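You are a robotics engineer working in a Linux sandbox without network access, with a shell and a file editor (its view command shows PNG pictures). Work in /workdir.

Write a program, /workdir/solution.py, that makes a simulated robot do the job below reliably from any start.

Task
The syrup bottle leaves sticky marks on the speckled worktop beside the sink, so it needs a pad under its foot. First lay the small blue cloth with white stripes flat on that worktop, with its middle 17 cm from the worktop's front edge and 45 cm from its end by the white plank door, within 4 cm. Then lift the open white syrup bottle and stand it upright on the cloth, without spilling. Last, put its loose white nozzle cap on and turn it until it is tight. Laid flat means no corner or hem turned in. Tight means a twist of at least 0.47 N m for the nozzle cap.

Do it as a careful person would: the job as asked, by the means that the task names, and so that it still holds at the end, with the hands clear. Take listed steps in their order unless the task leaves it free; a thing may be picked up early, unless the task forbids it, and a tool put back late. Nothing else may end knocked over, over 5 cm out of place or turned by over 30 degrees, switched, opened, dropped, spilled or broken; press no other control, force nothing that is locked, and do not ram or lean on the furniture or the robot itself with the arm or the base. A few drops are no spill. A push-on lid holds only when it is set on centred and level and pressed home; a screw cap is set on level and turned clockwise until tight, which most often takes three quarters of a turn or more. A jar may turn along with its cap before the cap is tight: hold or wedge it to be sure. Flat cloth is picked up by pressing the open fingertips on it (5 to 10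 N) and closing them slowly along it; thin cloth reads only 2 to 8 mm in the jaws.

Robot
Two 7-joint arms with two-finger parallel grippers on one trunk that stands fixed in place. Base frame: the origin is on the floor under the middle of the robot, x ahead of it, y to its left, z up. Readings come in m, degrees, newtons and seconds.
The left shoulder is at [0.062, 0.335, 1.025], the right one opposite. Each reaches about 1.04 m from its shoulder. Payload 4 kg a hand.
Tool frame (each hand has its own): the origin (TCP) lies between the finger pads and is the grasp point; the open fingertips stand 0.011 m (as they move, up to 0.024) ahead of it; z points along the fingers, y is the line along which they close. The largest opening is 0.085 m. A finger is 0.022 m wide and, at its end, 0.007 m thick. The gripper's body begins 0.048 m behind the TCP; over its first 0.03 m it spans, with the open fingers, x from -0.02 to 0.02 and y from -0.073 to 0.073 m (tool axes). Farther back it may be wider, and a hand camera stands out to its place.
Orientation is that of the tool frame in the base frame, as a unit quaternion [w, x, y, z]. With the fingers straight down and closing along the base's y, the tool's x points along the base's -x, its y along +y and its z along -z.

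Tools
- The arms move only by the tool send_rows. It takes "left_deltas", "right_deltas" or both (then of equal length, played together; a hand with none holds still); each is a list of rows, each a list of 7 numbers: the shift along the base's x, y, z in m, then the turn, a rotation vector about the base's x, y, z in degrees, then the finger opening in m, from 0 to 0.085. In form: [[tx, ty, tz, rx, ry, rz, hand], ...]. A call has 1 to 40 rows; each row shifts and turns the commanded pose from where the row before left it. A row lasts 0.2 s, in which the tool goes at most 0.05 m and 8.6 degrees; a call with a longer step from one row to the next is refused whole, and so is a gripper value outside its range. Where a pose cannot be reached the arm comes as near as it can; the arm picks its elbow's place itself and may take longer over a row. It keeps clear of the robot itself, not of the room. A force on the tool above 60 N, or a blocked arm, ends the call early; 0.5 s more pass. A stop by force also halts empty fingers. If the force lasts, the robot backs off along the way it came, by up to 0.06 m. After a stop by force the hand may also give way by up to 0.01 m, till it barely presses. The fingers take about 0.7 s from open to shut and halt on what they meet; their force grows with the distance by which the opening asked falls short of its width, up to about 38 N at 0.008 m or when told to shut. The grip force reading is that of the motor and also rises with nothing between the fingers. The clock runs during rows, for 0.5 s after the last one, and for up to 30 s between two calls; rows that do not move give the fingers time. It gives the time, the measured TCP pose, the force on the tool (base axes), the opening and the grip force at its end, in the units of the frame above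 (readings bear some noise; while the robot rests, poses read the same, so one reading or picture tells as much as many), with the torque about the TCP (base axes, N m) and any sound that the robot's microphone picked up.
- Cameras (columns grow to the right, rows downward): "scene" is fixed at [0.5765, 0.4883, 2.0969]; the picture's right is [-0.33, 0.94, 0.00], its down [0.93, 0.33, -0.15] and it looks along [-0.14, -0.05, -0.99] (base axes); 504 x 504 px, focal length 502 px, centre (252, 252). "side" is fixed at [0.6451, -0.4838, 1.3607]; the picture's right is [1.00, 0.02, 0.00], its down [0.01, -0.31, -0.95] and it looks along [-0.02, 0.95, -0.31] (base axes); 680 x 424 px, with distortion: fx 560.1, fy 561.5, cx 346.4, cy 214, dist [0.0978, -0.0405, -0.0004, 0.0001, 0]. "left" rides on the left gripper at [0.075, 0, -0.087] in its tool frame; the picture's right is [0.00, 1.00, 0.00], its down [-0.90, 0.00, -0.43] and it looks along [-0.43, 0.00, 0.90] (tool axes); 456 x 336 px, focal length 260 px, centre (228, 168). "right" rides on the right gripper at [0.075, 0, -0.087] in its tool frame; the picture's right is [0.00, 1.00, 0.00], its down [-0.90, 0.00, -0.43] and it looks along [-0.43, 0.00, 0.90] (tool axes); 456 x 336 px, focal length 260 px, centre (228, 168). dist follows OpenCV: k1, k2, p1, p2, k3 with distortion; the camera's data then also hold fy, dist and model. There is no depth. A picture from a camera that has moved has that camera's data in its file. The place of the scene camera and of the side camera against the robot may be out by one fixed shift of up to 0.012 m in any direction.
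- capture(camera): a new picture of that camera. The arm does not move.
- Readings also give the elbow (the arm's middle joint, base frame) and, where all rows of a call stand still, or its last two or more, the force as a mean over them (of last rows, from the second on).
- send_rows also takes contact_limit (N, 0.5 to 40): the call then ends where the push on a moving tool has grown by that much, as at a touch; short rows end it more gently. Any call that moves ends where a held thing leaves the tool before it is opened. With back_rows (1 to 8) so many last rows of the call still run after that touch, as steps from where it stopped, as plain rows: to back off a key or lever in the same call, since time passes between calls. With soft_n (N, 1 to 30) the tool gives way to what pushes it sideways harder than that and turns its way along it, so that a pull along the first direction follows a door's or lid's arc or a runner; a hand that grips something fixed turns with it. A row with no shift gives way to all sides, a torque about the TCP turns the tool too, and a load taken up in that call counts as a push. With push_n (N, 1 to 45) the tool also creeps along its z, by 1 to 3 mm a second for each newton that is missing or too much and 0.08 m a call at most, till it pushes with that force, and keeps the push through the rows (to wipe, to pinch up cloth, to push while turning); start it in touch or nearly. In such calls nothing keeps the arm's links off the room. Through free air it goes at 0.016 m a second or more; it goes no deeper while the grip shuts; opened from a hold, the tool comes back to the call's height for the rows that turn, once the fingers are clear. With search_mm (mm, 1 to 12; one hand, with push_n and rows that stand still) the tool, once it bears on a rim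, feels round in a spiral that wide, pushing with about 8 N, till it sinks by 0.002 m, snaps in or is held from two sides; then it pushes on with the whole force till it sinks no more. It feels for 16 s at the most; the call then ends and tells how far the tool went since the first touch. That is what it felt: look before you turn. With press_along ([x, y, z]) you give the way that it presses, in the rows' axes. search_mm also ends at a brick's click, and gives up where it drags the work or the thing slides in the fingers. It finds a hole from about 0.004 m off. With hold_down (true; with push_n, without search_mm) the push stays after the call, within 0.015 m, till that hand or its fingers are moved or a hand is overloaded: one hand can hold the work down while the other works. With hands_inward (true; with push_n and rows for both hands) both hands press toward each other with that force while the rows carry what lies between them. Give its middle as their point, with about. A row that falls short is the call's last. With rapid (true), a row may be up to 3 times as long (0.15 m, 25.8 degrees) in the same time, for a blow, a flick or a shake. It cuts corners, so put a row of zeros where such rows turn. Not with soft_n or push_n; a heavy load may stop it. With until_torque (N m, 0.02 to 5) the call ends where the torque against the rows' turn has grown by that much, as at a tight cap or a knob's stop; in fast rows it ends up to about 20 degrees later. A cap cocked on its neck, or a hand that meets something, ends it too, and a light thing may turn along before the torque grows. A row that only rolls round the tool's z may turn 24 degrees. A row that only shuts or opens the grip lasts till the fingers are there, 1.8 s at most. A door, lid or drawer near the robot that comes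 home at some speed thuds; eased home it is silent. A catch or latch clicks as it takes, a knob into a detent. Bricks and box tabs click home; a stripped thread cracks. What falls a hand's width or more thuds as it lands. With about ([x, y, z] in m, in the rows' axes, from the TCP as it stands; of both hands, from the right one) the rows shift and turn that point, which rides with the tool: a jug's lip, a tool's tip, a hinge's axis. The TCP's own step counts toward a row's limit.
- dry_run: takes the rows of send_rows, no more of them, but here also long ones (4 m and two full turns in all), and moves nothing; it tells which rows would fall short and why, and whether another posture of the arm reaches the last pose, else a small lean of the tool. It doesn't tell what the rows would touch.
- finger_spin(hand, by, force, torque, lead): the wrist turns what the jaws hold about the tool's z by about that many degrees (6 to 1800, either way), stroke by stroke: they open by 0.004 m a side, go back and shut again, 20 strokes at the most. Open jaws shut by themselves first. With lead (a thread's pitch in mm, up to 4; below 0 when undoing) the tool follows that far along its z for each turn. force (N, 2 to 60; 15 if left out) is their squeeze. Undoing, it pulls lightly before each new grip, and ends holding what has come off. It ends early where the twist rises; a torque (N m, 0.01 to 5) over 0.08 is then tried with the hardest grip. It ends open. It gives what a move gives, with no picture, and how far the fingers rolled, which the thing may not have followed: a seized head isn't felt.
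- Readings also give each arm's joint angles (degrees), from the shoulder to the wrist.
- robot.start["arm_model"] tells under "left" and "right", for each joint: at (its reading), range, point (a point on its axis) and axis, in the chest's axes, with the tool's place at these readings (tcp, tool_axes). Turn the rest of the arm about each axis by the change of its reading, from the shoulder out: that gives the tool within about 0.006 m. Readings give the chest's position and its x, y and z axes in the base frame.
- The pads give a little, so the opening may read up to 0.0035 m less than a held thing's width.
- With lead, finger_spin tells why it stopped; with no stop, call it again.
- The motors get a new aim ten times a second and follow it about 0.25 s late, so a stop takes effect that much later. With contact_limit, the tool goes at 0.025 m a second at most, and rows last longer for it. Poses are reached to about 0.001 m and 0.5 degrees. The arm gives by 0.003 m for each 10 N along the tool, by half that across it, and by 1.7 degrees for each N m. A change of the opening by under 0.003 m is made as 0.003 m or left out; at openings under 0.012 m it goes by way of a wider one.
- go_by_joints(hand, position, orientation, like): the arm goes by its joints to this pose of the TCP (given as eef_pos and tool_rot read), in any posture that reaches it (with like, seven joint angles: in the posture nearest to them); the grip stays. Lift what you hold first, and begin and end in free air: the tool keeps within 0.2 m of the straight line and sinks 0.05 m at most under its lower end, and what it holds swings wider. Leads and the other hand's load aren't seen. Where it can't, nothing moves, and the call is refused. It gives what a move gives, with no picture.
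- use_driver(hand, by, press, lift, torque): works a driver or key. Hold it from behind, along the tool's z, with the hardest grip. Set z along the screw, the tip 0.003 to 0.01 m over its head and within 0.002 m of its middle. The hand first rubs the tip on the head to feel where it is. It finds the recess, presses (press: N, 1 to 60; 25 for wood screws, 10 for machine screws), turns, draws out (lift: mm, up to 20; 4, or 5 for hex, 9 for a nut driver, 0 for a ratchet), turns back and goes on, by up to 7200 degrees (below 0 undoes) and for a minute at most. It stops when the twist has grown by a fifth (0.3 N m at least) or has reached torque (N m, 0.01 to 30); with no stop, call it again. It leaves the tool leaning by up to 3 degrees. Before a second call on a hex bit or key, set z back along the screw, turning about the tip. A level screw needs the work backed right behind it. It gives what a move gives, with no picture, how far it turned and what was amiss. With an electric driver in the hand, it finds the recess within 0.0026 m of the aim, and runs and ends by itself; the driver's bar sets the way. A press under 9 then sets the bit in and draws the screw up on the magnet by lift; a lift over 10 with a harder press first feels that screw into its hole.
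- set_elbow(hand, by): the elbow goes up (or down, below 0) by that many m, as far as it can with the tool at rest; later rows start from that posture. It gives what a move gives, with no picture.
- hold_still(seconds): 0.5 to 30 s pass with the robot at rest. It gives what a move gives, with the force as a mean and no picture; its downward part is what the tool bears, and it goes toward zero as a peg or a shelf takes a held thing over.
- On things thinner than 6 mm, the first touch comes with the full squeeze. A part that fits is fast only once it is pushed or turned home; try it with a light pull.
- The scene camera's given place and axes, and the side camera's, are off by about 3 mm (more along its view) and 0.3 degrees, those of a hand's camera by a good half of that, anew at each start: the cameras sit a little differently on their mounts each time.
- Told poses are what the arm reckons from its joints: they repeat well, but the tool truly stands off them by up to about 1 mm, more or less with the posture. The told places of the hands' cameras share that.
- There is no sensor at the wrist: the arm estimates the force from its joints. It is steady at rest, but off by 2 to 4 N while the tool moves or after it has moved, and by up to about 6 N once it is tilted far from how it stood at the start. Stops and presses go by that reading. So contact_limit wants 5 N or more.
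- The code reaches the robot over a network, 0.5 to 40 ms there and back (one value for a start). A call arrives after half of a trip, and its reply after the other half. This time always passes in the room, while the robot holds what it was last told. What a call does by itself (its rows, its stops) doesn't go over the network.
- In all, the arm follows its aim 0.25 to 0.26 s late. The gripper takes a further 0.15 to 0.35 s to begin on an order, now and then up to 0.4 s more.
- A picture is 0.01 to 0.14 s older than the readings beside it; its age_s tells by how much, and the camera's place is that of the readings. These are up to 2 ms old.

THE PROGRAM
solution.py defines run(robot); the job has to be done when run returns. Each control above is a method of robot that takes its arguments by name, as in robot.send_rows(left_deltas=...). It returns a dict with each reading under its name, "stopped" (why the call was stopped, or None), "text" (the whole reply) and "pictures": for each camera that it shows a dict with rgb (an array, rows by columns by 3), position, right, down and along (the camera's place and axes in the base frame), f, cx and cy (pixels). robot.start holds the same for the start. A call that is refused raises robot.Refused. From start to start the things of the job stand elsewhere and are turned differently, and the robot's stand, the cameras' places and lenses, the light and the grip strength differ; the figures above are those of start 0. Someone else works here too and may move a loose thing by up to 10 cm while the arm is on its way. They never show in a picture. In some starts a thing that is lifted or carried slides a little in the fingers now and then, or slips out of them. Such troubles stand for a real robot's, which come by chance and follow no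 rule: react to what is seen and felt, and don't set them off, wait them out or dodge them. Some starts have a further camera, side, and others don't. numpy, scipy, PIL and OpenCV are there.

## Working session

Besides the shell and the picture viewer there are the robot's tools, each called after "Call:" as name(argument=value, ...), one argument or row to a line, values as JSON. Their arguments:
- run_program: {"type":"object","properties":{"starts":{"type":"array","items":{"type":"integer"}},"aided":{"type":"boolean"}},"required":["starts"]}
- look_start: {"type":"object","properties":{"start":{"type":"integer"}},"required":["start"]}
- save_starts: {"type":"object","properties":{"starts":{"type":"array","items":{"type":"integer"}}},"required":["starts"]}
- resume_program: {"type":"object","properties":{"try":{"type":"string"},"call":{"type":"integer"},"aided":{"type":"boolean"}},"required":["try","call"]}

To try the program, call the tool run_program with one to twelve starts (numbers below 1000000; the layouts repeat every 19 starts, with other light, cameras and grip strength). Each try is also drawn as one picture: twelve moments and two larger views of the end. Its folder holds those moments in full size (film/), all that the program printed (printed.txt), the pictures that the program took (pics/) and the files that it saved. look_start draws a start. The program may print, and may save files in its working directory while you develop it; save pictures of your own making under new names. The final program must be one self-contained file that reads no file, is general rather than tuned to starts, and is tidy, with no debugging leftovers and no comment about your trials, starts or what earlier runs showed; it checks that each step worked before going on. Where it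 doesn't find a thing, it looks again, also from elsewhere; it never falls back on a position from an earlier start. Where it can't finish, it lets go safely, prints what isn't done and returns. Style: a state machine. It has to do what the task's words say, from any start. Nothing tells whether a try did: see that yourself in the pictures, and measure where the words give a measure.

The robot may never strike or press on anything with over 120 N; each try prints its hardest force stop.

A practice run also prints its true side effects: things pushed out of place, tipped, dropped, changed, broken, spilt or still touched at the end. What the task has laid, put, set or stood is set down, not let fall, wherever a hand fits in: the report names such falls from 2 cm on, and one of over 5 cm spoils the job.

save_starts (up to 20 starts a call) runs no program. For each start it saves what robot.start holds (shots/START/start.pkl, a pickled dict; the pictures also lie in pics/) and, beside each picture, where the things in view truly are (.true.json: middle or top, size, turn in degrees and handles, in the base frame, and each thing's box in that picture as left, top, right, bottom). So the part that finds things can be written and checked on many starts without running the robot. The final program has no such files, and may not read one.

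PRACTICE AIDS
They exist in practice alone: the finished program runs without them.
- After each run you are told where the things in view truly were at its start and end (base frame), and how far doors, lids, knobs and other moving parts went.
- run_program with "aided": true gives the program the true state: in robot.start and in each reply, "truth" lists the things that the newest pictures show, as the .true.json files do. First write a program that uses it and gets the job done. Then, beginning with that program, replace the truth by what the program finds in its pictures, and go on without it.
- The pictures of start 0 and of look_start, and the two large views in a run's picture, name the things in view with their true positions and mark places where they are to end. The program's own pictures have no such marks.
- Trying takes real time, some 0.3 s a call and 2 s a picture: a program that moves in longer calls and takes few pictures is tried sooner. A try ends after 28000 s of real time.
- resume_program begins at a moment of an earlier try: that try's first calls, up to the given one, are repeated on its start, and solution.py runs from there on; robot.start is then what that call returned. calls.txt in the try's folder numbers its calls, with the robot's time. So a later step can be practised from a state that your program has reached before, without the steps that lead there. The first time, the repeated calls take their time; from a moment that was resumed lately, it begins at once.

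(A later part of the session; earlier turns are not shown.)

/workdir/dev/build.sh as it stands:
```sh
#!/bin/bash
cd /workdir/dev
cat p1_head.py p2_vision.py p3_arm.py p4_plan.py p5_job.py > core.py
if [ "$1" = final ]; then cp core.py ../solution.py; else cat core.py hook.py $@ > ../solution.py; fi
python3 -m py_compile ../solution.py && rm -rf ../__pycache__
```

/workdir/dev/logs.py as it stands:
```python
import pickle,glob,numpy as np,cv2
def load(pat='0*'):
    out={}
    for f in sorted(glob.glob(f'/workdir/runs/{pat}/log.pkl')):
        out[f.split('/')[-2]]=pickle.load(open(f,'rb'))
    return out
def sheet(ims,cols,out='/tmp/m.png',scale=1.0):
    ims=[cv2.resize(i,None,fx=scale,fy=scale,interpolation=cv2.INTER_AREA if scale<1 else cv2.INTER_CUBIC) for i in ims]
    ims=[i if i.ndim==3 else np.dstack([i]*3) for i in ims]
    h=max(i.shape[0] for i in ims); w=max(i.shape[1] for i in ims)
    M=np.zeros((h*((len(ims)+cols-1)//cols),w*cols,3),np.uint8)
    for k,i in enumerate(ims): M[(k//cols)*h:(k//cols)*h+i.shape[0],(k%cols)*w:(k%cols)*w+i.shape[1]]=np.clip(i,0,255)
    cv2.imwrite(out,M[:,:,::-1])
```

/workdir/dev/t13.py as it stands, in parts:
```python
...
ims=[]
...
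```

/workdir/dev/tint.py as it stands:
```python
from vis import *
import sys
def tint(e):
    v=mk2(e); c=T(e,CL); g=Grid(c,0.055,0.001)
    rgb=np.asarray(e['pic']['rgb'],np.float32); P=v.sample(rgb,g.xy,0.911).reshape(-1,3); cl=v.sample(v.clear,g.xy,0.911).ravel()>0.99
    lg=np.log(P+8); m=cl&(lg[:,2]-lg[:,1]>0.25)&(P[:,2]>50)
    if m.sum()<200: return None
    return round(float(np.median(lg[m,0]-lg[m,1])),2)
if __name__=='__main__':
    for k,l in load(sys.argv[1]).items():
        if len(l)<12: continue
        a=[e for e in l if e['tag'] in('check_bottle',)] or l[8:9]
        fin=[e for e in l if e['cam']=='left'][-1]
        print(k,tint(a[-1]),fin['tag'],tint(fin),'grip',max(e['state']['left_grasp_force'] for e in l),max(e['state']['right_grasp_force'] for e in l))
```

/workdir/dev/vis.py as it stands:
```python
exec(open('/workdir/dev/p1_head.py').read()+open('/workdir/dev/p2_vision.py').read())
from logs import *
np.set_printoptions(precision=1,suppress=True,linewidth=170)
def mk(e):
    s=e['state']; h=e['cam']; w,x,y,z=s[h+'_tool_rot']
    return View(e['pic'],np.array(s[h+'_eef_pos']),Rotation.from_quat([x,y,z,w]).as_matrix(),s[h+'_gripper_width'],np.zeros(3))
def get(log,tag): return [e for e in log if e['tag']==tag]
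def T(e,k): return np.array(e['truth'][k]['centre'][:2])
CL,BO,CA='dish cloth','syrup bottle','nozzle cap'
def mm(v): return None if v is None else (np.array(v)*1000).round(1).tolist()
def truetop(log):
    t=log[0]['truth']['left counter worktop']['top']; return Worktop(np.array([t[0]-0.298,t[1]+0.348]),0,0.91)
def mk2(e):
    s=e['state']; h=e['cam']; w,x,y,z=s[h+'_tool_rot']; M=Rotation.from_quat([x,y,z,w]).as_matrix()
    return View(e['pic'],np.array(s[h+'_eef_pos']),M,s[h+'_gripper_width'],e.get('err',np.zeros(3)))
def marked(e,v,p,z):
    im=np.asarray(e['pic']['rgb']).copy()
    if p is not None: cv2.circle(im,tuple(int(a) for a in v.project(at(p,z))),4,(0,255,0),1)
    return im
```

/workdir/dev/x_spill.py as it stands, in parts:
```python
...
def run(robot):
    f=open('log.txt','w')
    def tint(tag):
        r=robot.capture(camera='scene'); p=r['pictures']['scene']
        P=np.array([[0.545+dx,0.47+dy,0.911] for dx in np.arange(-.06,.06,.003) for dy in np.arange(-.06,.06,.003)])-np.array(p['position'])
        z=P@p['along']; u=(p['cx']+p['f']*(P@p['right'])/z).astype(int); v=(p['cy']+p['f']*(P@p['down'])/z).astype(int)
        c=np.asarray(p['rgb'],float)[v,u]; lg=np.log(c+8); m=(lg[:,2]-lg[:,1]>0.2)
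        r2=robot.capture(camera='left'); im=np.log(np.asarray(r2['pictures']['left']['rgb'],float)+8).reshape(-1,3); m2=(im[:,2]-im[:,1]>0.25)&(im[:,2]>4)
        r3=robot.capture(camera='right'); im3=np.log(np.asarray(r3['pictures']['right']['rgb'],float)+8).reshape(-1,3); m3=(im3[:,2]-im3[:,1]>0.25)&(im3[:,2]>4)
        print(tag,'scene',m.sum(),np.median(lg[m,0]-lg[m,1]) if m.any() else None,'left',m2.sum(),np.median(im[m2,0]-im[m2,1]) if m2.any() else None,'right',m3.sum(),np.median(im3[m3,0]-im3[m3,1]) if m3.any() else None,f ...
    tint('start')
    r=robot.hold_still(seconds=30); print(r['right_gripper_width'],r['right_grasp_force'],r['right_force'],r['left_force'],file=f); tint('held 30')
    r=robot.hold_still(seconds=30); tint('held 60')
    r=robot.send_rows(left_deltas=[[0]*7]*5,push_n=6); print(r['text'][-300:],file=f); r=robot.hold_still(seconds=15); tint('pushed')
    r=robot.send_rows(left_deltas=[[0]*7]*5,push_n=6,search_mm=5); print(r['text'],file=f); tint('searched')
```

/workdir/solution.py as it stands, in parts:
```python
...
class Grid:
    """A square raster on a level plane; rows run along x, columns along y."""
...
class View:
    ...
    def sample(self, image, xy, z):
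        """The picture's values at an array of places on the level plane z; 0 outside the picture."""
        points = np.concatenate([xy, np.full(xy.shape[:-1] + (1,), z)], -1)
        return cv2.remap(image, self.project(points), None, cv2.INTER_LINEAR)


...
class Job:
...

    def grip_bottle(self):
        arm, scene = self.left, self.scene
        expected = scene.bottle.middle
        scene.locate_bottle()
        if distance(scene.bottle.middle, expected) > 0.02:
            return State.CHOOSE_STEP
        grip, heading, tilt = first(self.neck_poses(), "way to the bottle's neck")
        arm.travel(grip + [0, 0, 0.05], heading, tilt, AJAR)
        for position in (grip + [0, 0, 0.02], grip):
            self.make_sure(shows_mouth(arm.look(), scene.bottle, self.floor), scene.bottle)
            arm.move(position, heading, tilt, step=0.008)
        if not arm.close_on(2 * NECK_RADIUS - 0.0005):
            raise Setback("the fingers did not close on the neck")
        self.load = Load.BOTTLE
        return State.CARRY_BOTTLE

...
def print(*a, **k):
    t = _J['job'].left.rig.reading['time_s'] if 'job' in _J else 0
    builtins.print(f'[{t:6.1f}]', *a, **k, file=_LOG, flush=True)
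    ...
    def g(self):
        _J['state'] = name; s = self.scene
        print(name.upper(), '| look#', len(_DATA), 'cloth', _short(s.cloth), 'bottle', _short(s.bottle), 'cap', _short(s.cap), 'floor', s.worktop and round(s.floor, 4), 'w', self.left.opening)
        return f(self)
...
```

```bash
cd /workdir/dev && python3 - <<'EOF'
import json,glob
for s in (114,119,0):
    for f in glob.glob(f'/workdir/shots/{s}/pics/000_scene.true.json'):
        d=json.load(open(f))
        for x in (d if isinstance(d,list) else d.get('things',d)):
            if 'syrup' in str(x): print(s,x)
import sys; sys.path.insert(0,'/workdir/dev')
from vis import *
L=load('01[179]*'); ims=[]
for k,l in L.items():
    e=[e for e in l if e['tag']=='grip_bottle']
    if len(e)<3: continue
    e=e[0]; v=mk2(e); g=Grid(T(e,BO),0.02,0.0003)
    im=np.ascontiguousarray(np.clip(v.sample(np.asarray(e['pic']['rgb']),g.xy,0.91+0.146)*1.5,0,255).astype(np.uint8)); cv2.putText(im,k[-3:]+' L%d'%(int(k[-3:])%19),(2,12),0,0.45,(0,255,0)); ims.append(im)
sheet(ims,9)
EOF
python3 - <<'EOF'
s=open('/workdir/dev/x_spill.py').read()
i=s.index("    tint('start')")
s=s[:i]+'''    tint('start')
    r=robot.hold_still(seconds=10); tint('waited')
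    for w in (0.07,0.062,0.058,0.055,0.052,0.049,0.046,0.043,0.04,0.0):
        r=robot.send_rows(right_deltas=[[0,0,0,0,0,0,w]]*2); r=robot.hold_still(seconds=6)
        print(w,r['left_force'],r['right_force'],r['right_gripper_width'],r['right_grasp_force'],file=f); tint('  ')
'''
open('/workdir/dev/x_spill4.py','w').write(s)
EOF
cp x_spill4.py ../solution.py
```

```text
114 {'name': 'syrup bottle', 'centre': [0.631, 0.625, 0.983], 'size': [0.085, 0.053, 0.146], 'yaw': -29.0, 'tilt': 0, 'foot_top_z': [0.91, 1.056], 'box': [189, 222, 219, 297]}
119 {'name': 'syrup bottle', 'centre': [0.617, 0.628, 0.983], 'size': [0.085, 0.053, 0.146], 'yaw': 45.0, 'tilt': 0, 'foot_top_z': [0.91, 1.056], 'box': [77, 251, 133, 307]}
0 {'name': 'syrup bottle', 'centre': [0.631, 0.625, 0.983], 'size': [0.085, 0.053, 0.146], 'yaw': -29.0, 'tilt': 0, 'foot_top_z': [0.91, 1.056], 'box': [287, 359, 323, 395]}
```

Call:
resume_program(
  try="019_start114",
  call=191,
  aided=true,
)

```text
start 114: the program ran to its end; ended at 368 s after 57 calls; force stops 0; side effects: syrup strawberry is still touched; syrup strawberry/cap is still touched; picture: runs/023_start114/film.png
truly, at the start (base frame, m): dish cloth middle [0.754, 0.447, 0.911], its own corners [[0.691, 0.515, 0.913], [0.689, 0.39, 0.912], [0.813, 0.381, 0.911], [0.816, 0.507, 0.912]], 100% lying open; left counter worktop top [0.688, 0.568, 0.91], turned -90.0 degrees; syrup bottle middle [0.631, 0.625, 0.983], turned -29.0 degrees; nozzle cap middle [0.53, 0.31, 0.94], turned 90.0 degrees
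truly, at the end (base frame, m): dish cloth middle [0.545, 0.47, 0.911], its own corners [[0.484, 0.538, 0.913], [0.48, 0.413, 0.912], [0.604, 0.403, 0.911], [0.608, 0.529, 0.912]], 100% lying open; left counter worktop top [0.688, 0.568, 0.91], turned -90.0 degrees; syrup bottle middle [0.544, 0.471, 0.984], turned -123.0 degrees; nozzle cap middle [0.543, 0.471, 1.074], turned 98.0 degrees
truly, parts that move: second light switch rocker turns from -7 (shut) to 7 (open) degrees: 7 at the start, 7 to 7 on the way, 7 at the end; light switch rocker turns from -7 (shut) to 7 (open) degrees: 7 at the start, 7 to 7 on the way, 7 at the end
```

```bash
cd /workdir/dev && ./build.sh; cat ../runs/023_start114/log.txt | sed 's/\(\.[0-9][0-9][0-9][0-9]\)[0-9]*/\1/g' | cut -c1-220
```

```text
start scene 438 -0.0425 left 4488 -0.4128 right 8291 -0.3566
waited scene 436 -0.0545 left 4749 -0.3914 right 8087 -0.3448
0.07 [-0.7, 1.6, 2.3] [-0.5, -0.4, 1.1] 0.0704 0.0
   scene 453 -0.0618 left 4331 -0.3813 right 5403 -0.3364
0.062 [-0.7, 1.6, 2.2] [-0.4, -0.3, 1.2] 0.0624 0.1
   scene 456 -0.0588 left 4177 -0.3726 right 3471 -0.3364
0.058 [-0.9, 1.4, 2.2] [-0.3, -0.4, 1.2] 0.0585 0.0
   scene 476 -0.0526 left 3822 -0.3746 right 2533 -0.3364
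0.055 [-0.6, 1.5, 2.1] [-0.3, -0.3, 1.1] 0.0553 0.0
   scene 469 -0.0540 left 4276 -0.3715 right 1686 -0.3364
0.052 [-0.7, 1.5, 2.2] [-0.8, 0.3, 1.0] 0.0524 0.6
   scene 470 -0.0566 left 4395 -0.3693 right 1705 -0.3528
0.049 [0.0, 1.0, 2.2] [-2.7, 1.1, 1.0] 0.0512 7.1
   scene 462 -0.0657 left 4322 -0.3693 right 1757 -0.3894
0.046 [0.2, 1.2, 2.1] [-2.6, 1.1, 0.3] 0.0503 21.1
   scene 466 -0.0870 left 4245 -0.3677 right 1849 -0.4054
0.043 [0.1, 1.2, 2.1] [-2.6, 1.2, 0.2] 0.0496 31.6
   scene 459 -0.0953 left 4375 -0.3659 right 1579 -0.4054
0.04 [0.0, 1.4, 2.3] [-2.6, 1.0, 0.2] 0.0496 41.6
   scene 467 -0.0918 left 4073 -0.3677 right 1368 -0.4177
0.0 [0.4, 1.1, 1.6] [-2.4, 1.2, 0.3] 0.0496 42.0
   scene 464 -0.0923 left 4323 -0.3654 right 1646 -0.4173
```

View /tmp/m.png

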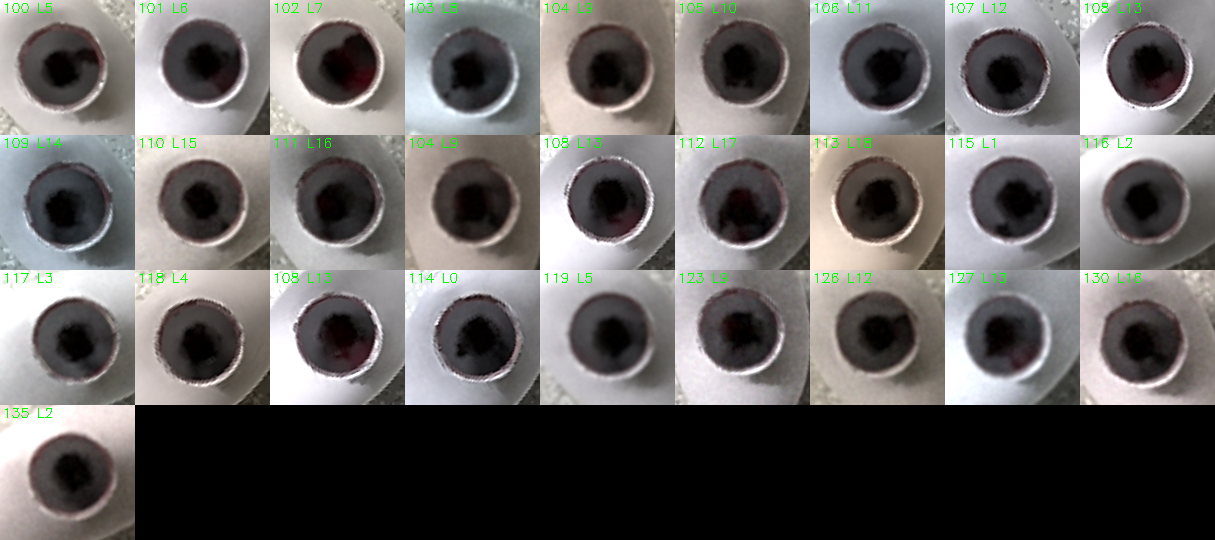

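```bash
cd /workdir/dev && python3 - <<'EOF'
s=open('/workdir/dev/x_spill.py').read()
i=s.index("    tint('start')")
s=s[:i]+'''    tint('start')
    r=robot.hold_still(seconds=30); tint('waited')
    for k in range(8):
        r=robot.send_rows(right_deltas=[[0,0,0,0,0,0,0.05+g] for g in (0.016,0.012,0.008,0.004,0.0)]); w=r['right_gripper_width']
        r=robot.send_rows(right_deltas=[[0]*7]); r=robot.hold_still(seconds=8)
        print(w,r['left_force'],r['right_force'],r['right_gripper_width'],r['right_grasp_force'],file=f); tint('  closed')
        if k>=4:
            r=robot.send_rows(left_deltas=[[0,0,-0.002,0,0,0,0]]*3,contact_limit=5); r=robot.hold_still(seconds=8); print(r['left_force'],file=f); tint('  pressed')
            r=robot.send_rows(left_deltas=[[0,0,0.001,0,0,0,0]])
        r=robot.send_rows(right_deltas=[[0,0,0,0,0,0,0.085]])
'''
open('/workdir/dev/x_spill5.py','w').write(s)
EOF
cp x_spill5.py ../solution.py
```

```text
(no output)
```

Call:
resume_program(
  try="019_start114",
  call=191,
  aided=true,
)

```text
start 114: the program ran to its end; ended at 458 s after 87 calls; force stops 0; side effects: syrup strawberry/cap is still touched; picture: runs/024_start114/film.png
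truly, at the start (base frame, m): dish cloth middle [0.754, 0.447, 0.911], its own corners [[0.691, 0.515, 0.913], [0.689, 0.39, 0.912], [0.813, 0.381, 0.911], [0.816, 0.507, 0.912]], 100% lying open; left counter worktop top [0.688, 0.568, 0.91], turned -90.0 degrees; syrup bottle middle [0.631, 0.625, 0.983], turned -29.0 degrees; nozzle cap middle [0.53, 0.31, 0.94], turned 90.0 degrees
truly, at the end (base frame, m): dish cloth middle [0.545, 0.47, 0.911], its own corners [[0.484, 0.538, 0.913], [0.48, 0.413, 0.912], [0.604, 0.403, 0.911], [0.608, 0.529, 0.912]], 100% lying open; left counter worktop top [0.688, 0.568, 0.91], turned -90.0 degrees; syrup bottle middle [0.544, 0.471, 0.984], turned -124.0 degrees; nozzle cap middle [0.543, 0.47, 1.075], turned 98.0 degrees
```

```bash
cd /workdir/dev && ./build.sh; cat ../runs/024_start114/log.txt | sed 's/\(\.[0-9][0-9][0-9][0-9]\)[0-9]*/\1/g' | cut -c1-220; head -5 ../runs/020_start114/calls.txt;  awk '$1>=190 && $1<=197' ../runs/02[0-2]_start114/calls.txt
```

```text
start scene 438 0.0 left 4214 -0.3184 right 8355 -0.2646
waited scene 445 0.0 left 4290 -0.2682 right 8091 -0.2451
0.0512 [1.4, 1.3, 2.3] [-4.7, -3.1, 0.9] 0.0496 35.4
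  closed scene 472 0.0 left 4059 -0.2719 right 1212 -0.2275
0.0508 [2.4, 1.0, 1.5] [-4.6, -2.9, 0.0] 0.0496 38.4
  closed scene 463 0.0 left 3755 -0.2744 right 1187 -0.2818
0.0496 [0.2, -0.4, -0.3] [-1.8, -3.5, -0.1] 0.0491 42.0
  closed scene 466 -0.0289 left 4221 -0.2708 right 1706 -0.3022
0.0512 [0.5, -0.2, -0.3] [-2.0, -3.5, 0.0] 0.0496 35.1
  closed scene 464 -0.0303 left 3756 -0.2732 right 1372 -0.2962
0.0512 [0.1, 0.9, 0.1] [-1.2, -3.3, -0.7] 0.0496 35.7
  closed scene 457 -0.0281 left 4004 -0.2682 right 1183 -0.2876
[-1.0, 1.3, 0.6]
  pressed scene 458 -0.0298 left 3870 -0.2682 right 1050 -0.2876
0.0512 [-1.3, 0.8, -2.4] [-1.7, -2.7, -1.5] 0.0491 41.6
  closed scene 464 -0.0281 left 3892 -0.2682 right 1414 -0.2972
[0.0, 1.0, 0.1]
  pressed scene 459 -0.0298 left 3796 -0.2666 right 1427 -0.2876
0.0512 [-0.1, 1.2, -2.4] [-1.6, -2.8, 0.6] 0.0491 41.4
  closed scene 458 -0.0289 left 3817 -0.2666 right 1447 -0.2947
[-0.8, 0.4, 0.2]
  pressed scene 460 -0.0273 left 3743 -0.2682 right 1297 -0.2929
0.0508 [-0.3, -0.7, 0.4] [-1.6, -3.5, -0.4] 0.0496 35.4
  closed scene 445 -0.0281 left 4021 -0.2646 right 1163 -0.2876
[-0.7, -0.4, 1.4]
  pressed scene 440 -0.0298 left 3867 -0.2666 right 1298 -0.2876
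1 2.6 s go_by_joints
2 14.4 s go_by_joints
3 15.1 s send_rows
4 15.2 s capture
5 18.9 s send_rows
190 277.2 s send_rows
191 279.3 s send_rows
192 281.2 s send_rows
193 282.0 s send_rows
194 283.0 s send_rows
195 283.1 s capture
196 283.1 s capture
197 283.1 s capture
190 277.2 s send_rows
191 279.3 s send_rows
192 281.2 s send_rows
193 282.0 s send_rows
194 283.0 s send_rows
195 300.2 s send_rows
196 300.2 s capture
197 300.2 s capture
190 277.2 s send_rows
191 279.3 s send_rows
192 281.2 s send_rows
193 282.0 s send_rows
194 283.0 s send_rows
195 283.1 s capture
196 283.1 s capture
197 283.1 s capture
```

```bash
cd /workdir/dev && python3 - <<'EOF'
import sys; sys.path.insert(0,'/workdir/dev')
from tint import *
l=load('019_start114')['019_start114']
print([(i,round(e['state']['time_s']),tint(e)) for i,e in enumerate(l) if tint(e) is not None])
for i in (45,46): print(l[i]['state'])
s=open('/workdir/dev/x_spill.py').read()
i=s.index("    tint('start')")
s=s[:i]+'''    tint('start')
    r=robot.hold_still(seconds=20); tint('waited'); print(r['left_eef_pos'],file=f)
    for k in range(12):
        r=robot.send_rows(left_deltas=[[0,0,-0.004,0,0,0,0]],contact_limit=5); st=r['stopped']; r=robot.hold_still(seconds=10)
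        print(r['left_eef_pos'],r['left_force'],st,file=f); tint('  ')
        if st: break
    for k in range(3): r=robot.hold_still(seconds=20); tint('waited')
'''
open('/workdir/dev/x_spill6.py','w').write(s)
EOF
cp x_spill6.py ../solution.py
```

```text
[(1, 19, -0.41), (2, 20, -0.34), (3, 24, -0.4), (5, 44, -0.48), (6, 46, -0.49), (7, 46, -0.48), (8, 62, -0.48), (9, 63, -0.44), (10, 66, -0.45), (11, 68, -0.45), (12, 90, -0.48), (13, 91, -0.48), (14, 94, -0.48), (15, 100, -0.48), (16, 104, -0.46), (17, 105, -0.4), (18, 110, -0.37), (19, 112, -0.28), (20, 130, -0.48), (21, 133, -0.46), (22, 136, -0.47), (23, 139, -0.48), (24, 144, -0.4), (25, 146, -0.33), (26, 166, -0.48), (27, 169, -0.47), (28, 172, -0.48), (29, 176, -0.35), (30, 178, -0.3), (31, 194, -0.48), (32, 196, -0.47), (33, 200, -0.48), (36, 231, -0.48), (37, 235, -0.46), (38, 238, -0.48), (39, 240, -0.48), (40, 240, -0.48), (41, 243, -0.46), (42, 245, -0.41), (43, 250, -0.36), (44, 252, -0.3), (45, 261, -0.48), (46, 302, -0.28), (47, 353, -0.08), (48, 356, -0.09), (49, 360, -0.09), (50, 364, 0.04), (51, 368, -0.05), (52, 369, -0.02), (53, 371, 0.04), (54, 373, -0.09), (55, 376, -0.1)]
{'stopped': None, 'time_s': 260.8, 'left_eef_pos': [0.4888, 0.4729, 1.1245], 'left_tool_rot': [0.004, 0.994, -0.037, 0.105], 'left_force': [0.5, 1.6, -0.4], 'left_ft_torque': [-0.28, 0.17, -0.15], 'left_gripper_width': 0.034, 'left_grasp_force': 38.7, 'left_joint angles': [-17.4, 10.7, 6.2, 81.4, -6.9, 77.3, 28.6], 'left_elbow': [0.133, 0.359, 1.4379], 'right_eef_pos': [0.3802, -0.1497, 1.1996], 'right_tool_rot': [0.0, 0.0, 1.0, 0.0], 'right_force': [-0.2, -2.5, -1.5], 'right_ft_torque': [0.51, 0.07, -0.1], 'right_gripper_width': 0.0852, 'right_grasp_force': 0.0, 'right_joint angles': [30.8, 8.2, 2.0, 69.3, -0.3, 102.5, 151.1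], 'right_elbow': [0.1151, -0.304, 1.441], "left joints allow a turn about the tool's z of": [150.0, -210.0], 'chest position': [-0.0001, -0.0001, 1.0247], 'chest axes': [[1.0, 0.0, 0.0], [0.0, 1.0, 0.0001], [0.0, -0.0001, 1.0]]}
{'stopped': None, 'time_s': 302.2, 'left_eef_pos': [0.4881, 0.4733, 1.1249], 'left_tool_rot': [0.0, 0.994, -0.036, 0.103], 'left_force': [-0.6, 1.2, 0.0], 'left_ft_torque': [-0.37, 0.14, -0.46], 'left_gripper_width': 0.034, 'left_grasp_force': 38.7, 'left_joint angles': [-17.7, 10.7, 5.4, 81.2, -6.2, 77.5, 28.0], 'left_elbow': [0.133, 0.3591, 1.4379], 'right_eef_pos': [0.5393, 0.4634, 0.9709], 'right_tool_rot': [-0.308, 0.67, 0.372, 0.564], 'right_force': [-1.0, -2.0, 0.3], 'right_ft_torque': [-0.08, 0.16, -0.25], 'right_gripper_width': 0.0496, 'right_grasp_force': 38.3, 'right_joint angles': [59.5, 62.7, 0.4, 65.2, -3.2, -27.9, 2.6], 'right_elbow': [0.2542, -0.0109, 1.2181], "left joints allow a turn about the tool's z of": [150.0, -210.0], 'chest position': [-0.0001, 0.0, 1.0247], 'chest axes': [[1.0, 0.0, 0.0], [0.0, 1.0, 0.0], [0.0, 0.0, 1.0]]}
```

Call:
resume_program(
  try="019_start114",
  call=186,
  aided=true,
)

```text
start 114: the program ran to its end; ended at 403 s after 44 calls; force stops 0; side effects: syrup strawberry/cap is still touched; picture: runs/025_start114/film.png
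truly, at the start (base frame, m): dish cloth middle [0.754, 0.447, 0.911], its own corners [[0.691, 0.515, 0.913], [0.689, 0.39, 0.912], [0.813, 0.381, 0.911], [0.816, 0.507, 0.912]], 100% lying open; left counter worktop top [0.688, 0.568, 0.91], turned -90.0 degrees; syrup bottle middle [0.631, 0.625, 0.983], turned -29.0 degrees; nozzle cap middle [0.53, 0.31, 0.94], turned 90.0 degrees
truly, at the end (base frame, m): dish cloth middle [0.546, 0.47, 0.911], its own corners [[0.484, 0.538, 0.913], [0.48, 0.413, 0.912], [0.605, 0.403, 0.911], [0.608, 0.529, 0.912]], 100% lying open; left counter worktop top [0.688, 0.568, 0.91], turned -90.0 degrees; syrup bottle middle [0.545, 0.47, 0.984], turned -122.0 degrees; nozzle cap middle [0.543, 0.47, 1.087], turned 98.0 degrees; sponge middle [0.47, -0.44, 0.926]
truly, parts that move: second light switch rocker turns from -7 (shut) to 7 (open) degrees: 7 at the start, 7 to 7 on the way, 7 at the end; light switch rocker turns from -7 (shut) to 7 (open) degrees: 7 at the start, 7 to 7 on the way, 7 at the end
```

```bash
cd /workdir/dev && ./build.sh; cat ../runs/025_start114/log.txt | sed 's/\(\.[0-9][0-9][0-9][0-9]\)[0-9]*/\1/g' | cut -c1-220; ls ../runs/025_start114/pics | head -30
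```

```text
start scene 546 -0.1823 left 5219 -0.4805 right 1 -0.2513
waited scene 551 -0.1823 left 5078 -0.4837 right 1 -0.2548
[0.5437, 0.4706, 1.1074]
[0.5435, 0.4704, 1.1032] [0.2, 1.5, -0.4] None
   scene 544 -0.1845 left 5351 -0.4824 right 1 -0.2348
[0.5437, 0.4706, 1.1001] [1.1, 2.2, 0.2] None
   scene 540 -0.1845 left 5510 -0.4805 right 1 -0.2411
[0.5439, 0.4704, 1.0954] [-0.2, 1.6, 1.1] None
   scene 546 -0.1823 left 5656 -0.4776 right 1 -0.2288
[0.5438, 0.4707, 1.0914] [-1.0, 1.7, 0.7] None
   scene 556 -0.1797 left 5652 -0.4837 right 1 -0.2058
[0.5442, 0.4705, 1.0914] [-1.6, 0.5, 1.0] stopped in row 1 (left hand): the force on the tool changed by as much as was asked; the commanded pose now lies on the row's line, as far along as the tool got
   scene 536 -0.1845 left 5688 -0.4809 right 1 -0.2719
waited scene 545 -0.1823 left 5694 -0.4805 right 1 -0.1978
waited scene 549 -0.1845 left 5676 -0.4805 right 1 -0.2170
waited scene 557 -0.1823 left 5635 -0.4834 right 1 -0.2113
220_scene.json
220_scene.png
221_left.json
221_left.png
222_right.json
222_right.png
225_scene.json
225_scene.png
226_left.json
226_left.png
227_right.json
227_right.png
230_scene.json
230_scene.png
231_left.json
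231_left.png
232_right.json
232_right.png
235_scene.json
235_scene.png
236_left.json
236_left.png
237_right.json
237_right.png
240_scene.json
240_scene.png
241_left.json
241_left.png
242_right.json
242_right.png
```

```bash
cd /workdir/dev && python3 - <<'EOF'
s=open('/workdir/dev/x_spill.py').read()
i=s.index("    tint('start')")
s=s[:i]+'''    tint('start'); r=robot.start; print(r['left_eef_pos'],r['left_force'],r['stopped'],file=f)
    for k in range(4): r=robot.hold_still(seconds=10); tint('waited'); print(r['left_eef_pos'],r['left_force'],file=f)
'''
open('/workdir/dev/x_spill7.py','w').write(s)
EOF
cp x_spill7.py ../solution.py
```

```text
(no output)
```

Call:
resume_program(
  try="019_start114",
  call=188,
  aided=true,
)

```text
start 114: the program ran to its end; ended at 309 s after 19 calls; force stops 0; side effects: syrup strawberry/cap is still touched; picture: runs/026_start114/film.png
truly, at the start (base frame, m): dish cloth middle [0.754, 0.447, 0.911], its own corners [[0.691, 0.515, 0.913], [0.689, 0.39, 0.912], [0.813, 0.381, 0.911], [0.816, 0.507, 0.912]], 100% lying open; left counter worktop top [0.688, 0.568, 0.91], turned -90.0 degrees; syrup bottle middle [0.631, 0.625, 0.983], turned -29.0 degrees; nozzle cap middle [0.53, 0.31, 0.94], turned 90.0 degrees
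truly, at the end (base frame, m): dish cloth middle [0.545, 0.47, 0.911], its own corners [[0.484, 0.538, 0.913], [0.48, 0.413, 0.912], [0.604, 0.403, 0.911], [0.608, 0.529, 0.912]], 100% lying open; left counter worktop top [0.688, 0.568, 0.91], turned -90.0 degrees; syrup bottle middle [0.543, 0.471, 0.984], turned -123.0 degrees; nozzle cap middle [0.543, 0.471, 1.074], turned 98.0 degrees; sponge middle [0.47, -0.44, 0.926]
```

```bash
cd /workdir/dev && ./build.sh; cat ../runs/026_start114/log.txt | sed 's/\(\.[0-9][0-9][0-9][0-9]\)[0-9]*/\1/g' | cut -c1-220; python3 - <<'EOF'
import sys,glob; sys.path.insert(0,'/workdir/dev')
from logs import *
fs=sorted(glob.glob('/workdir/runs/026_start114/pics/*_left.png'))+sorted(glob.glob('/workdir/runs/023_start114/pics/*_right.png'))[:3]+sorted(glob.glob('/workdir/runs/021_start114/pics/*_right.png'))[:1]
print(fs)
sheet([cv2.imread(f)[:,:,::-1] for f in (fs[0],fs[4],*fs[5:])],3,scale=1.1)
EOF
```

```text
start scene 532 -0.1234 left 6209 -0.4700 right 1 -0.2803
[0.5432, 0.4707, 1.0782] [-0.3, 3.0, 0.9] stopped in row 5 (left hand): the force on the tool changed by as much as was asked; the commanded pose now lies on the row's line, as far along as the tool got
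waited scene 548 -0.0468 left 5985 -0.3914 right 1 -0.2478
[0.5433, 0.4707, 1.0782] [-0.2, 2.2, 1.7]
waited scene 546 -0.0456 left 6166 -0.3610 right 1 -0.2702
[0.5433, 0.4707, 1.0782] [-0.4, 2.3, 1.6]
waited scene 549 -0.0588 left 6060 -0.3496 right 1 -0.2478
[0.5434, 0.4707, 1.0782] [-0.2, 2.3, 1.5]
waited scene 553 -0.0571 left 6049 -0.3496 right 1 -0.2578
[0.5434, 0.4707, 1.0782] [-0.1, 2.3, 1.7]
['/workdir/runs/026_start114/pics/224_left.png', '/workdir/runs/026_start114/pics/228_left.png', '/workdir/runs/026_start114/pics/232_left.png', '/workdir/runs/026_start114/pics/236_left.png', '/workdir/runs/026_start114/pics/240_left.png', '/workdir/runs/023_start114/pics/228_right.png', '/workdir/runs/023_start114/pics/232_right.png', '/workdir/runs/023_start114/pics/237_right.png', '/workdir/runs/021_start114/pics/234_right.png']
```

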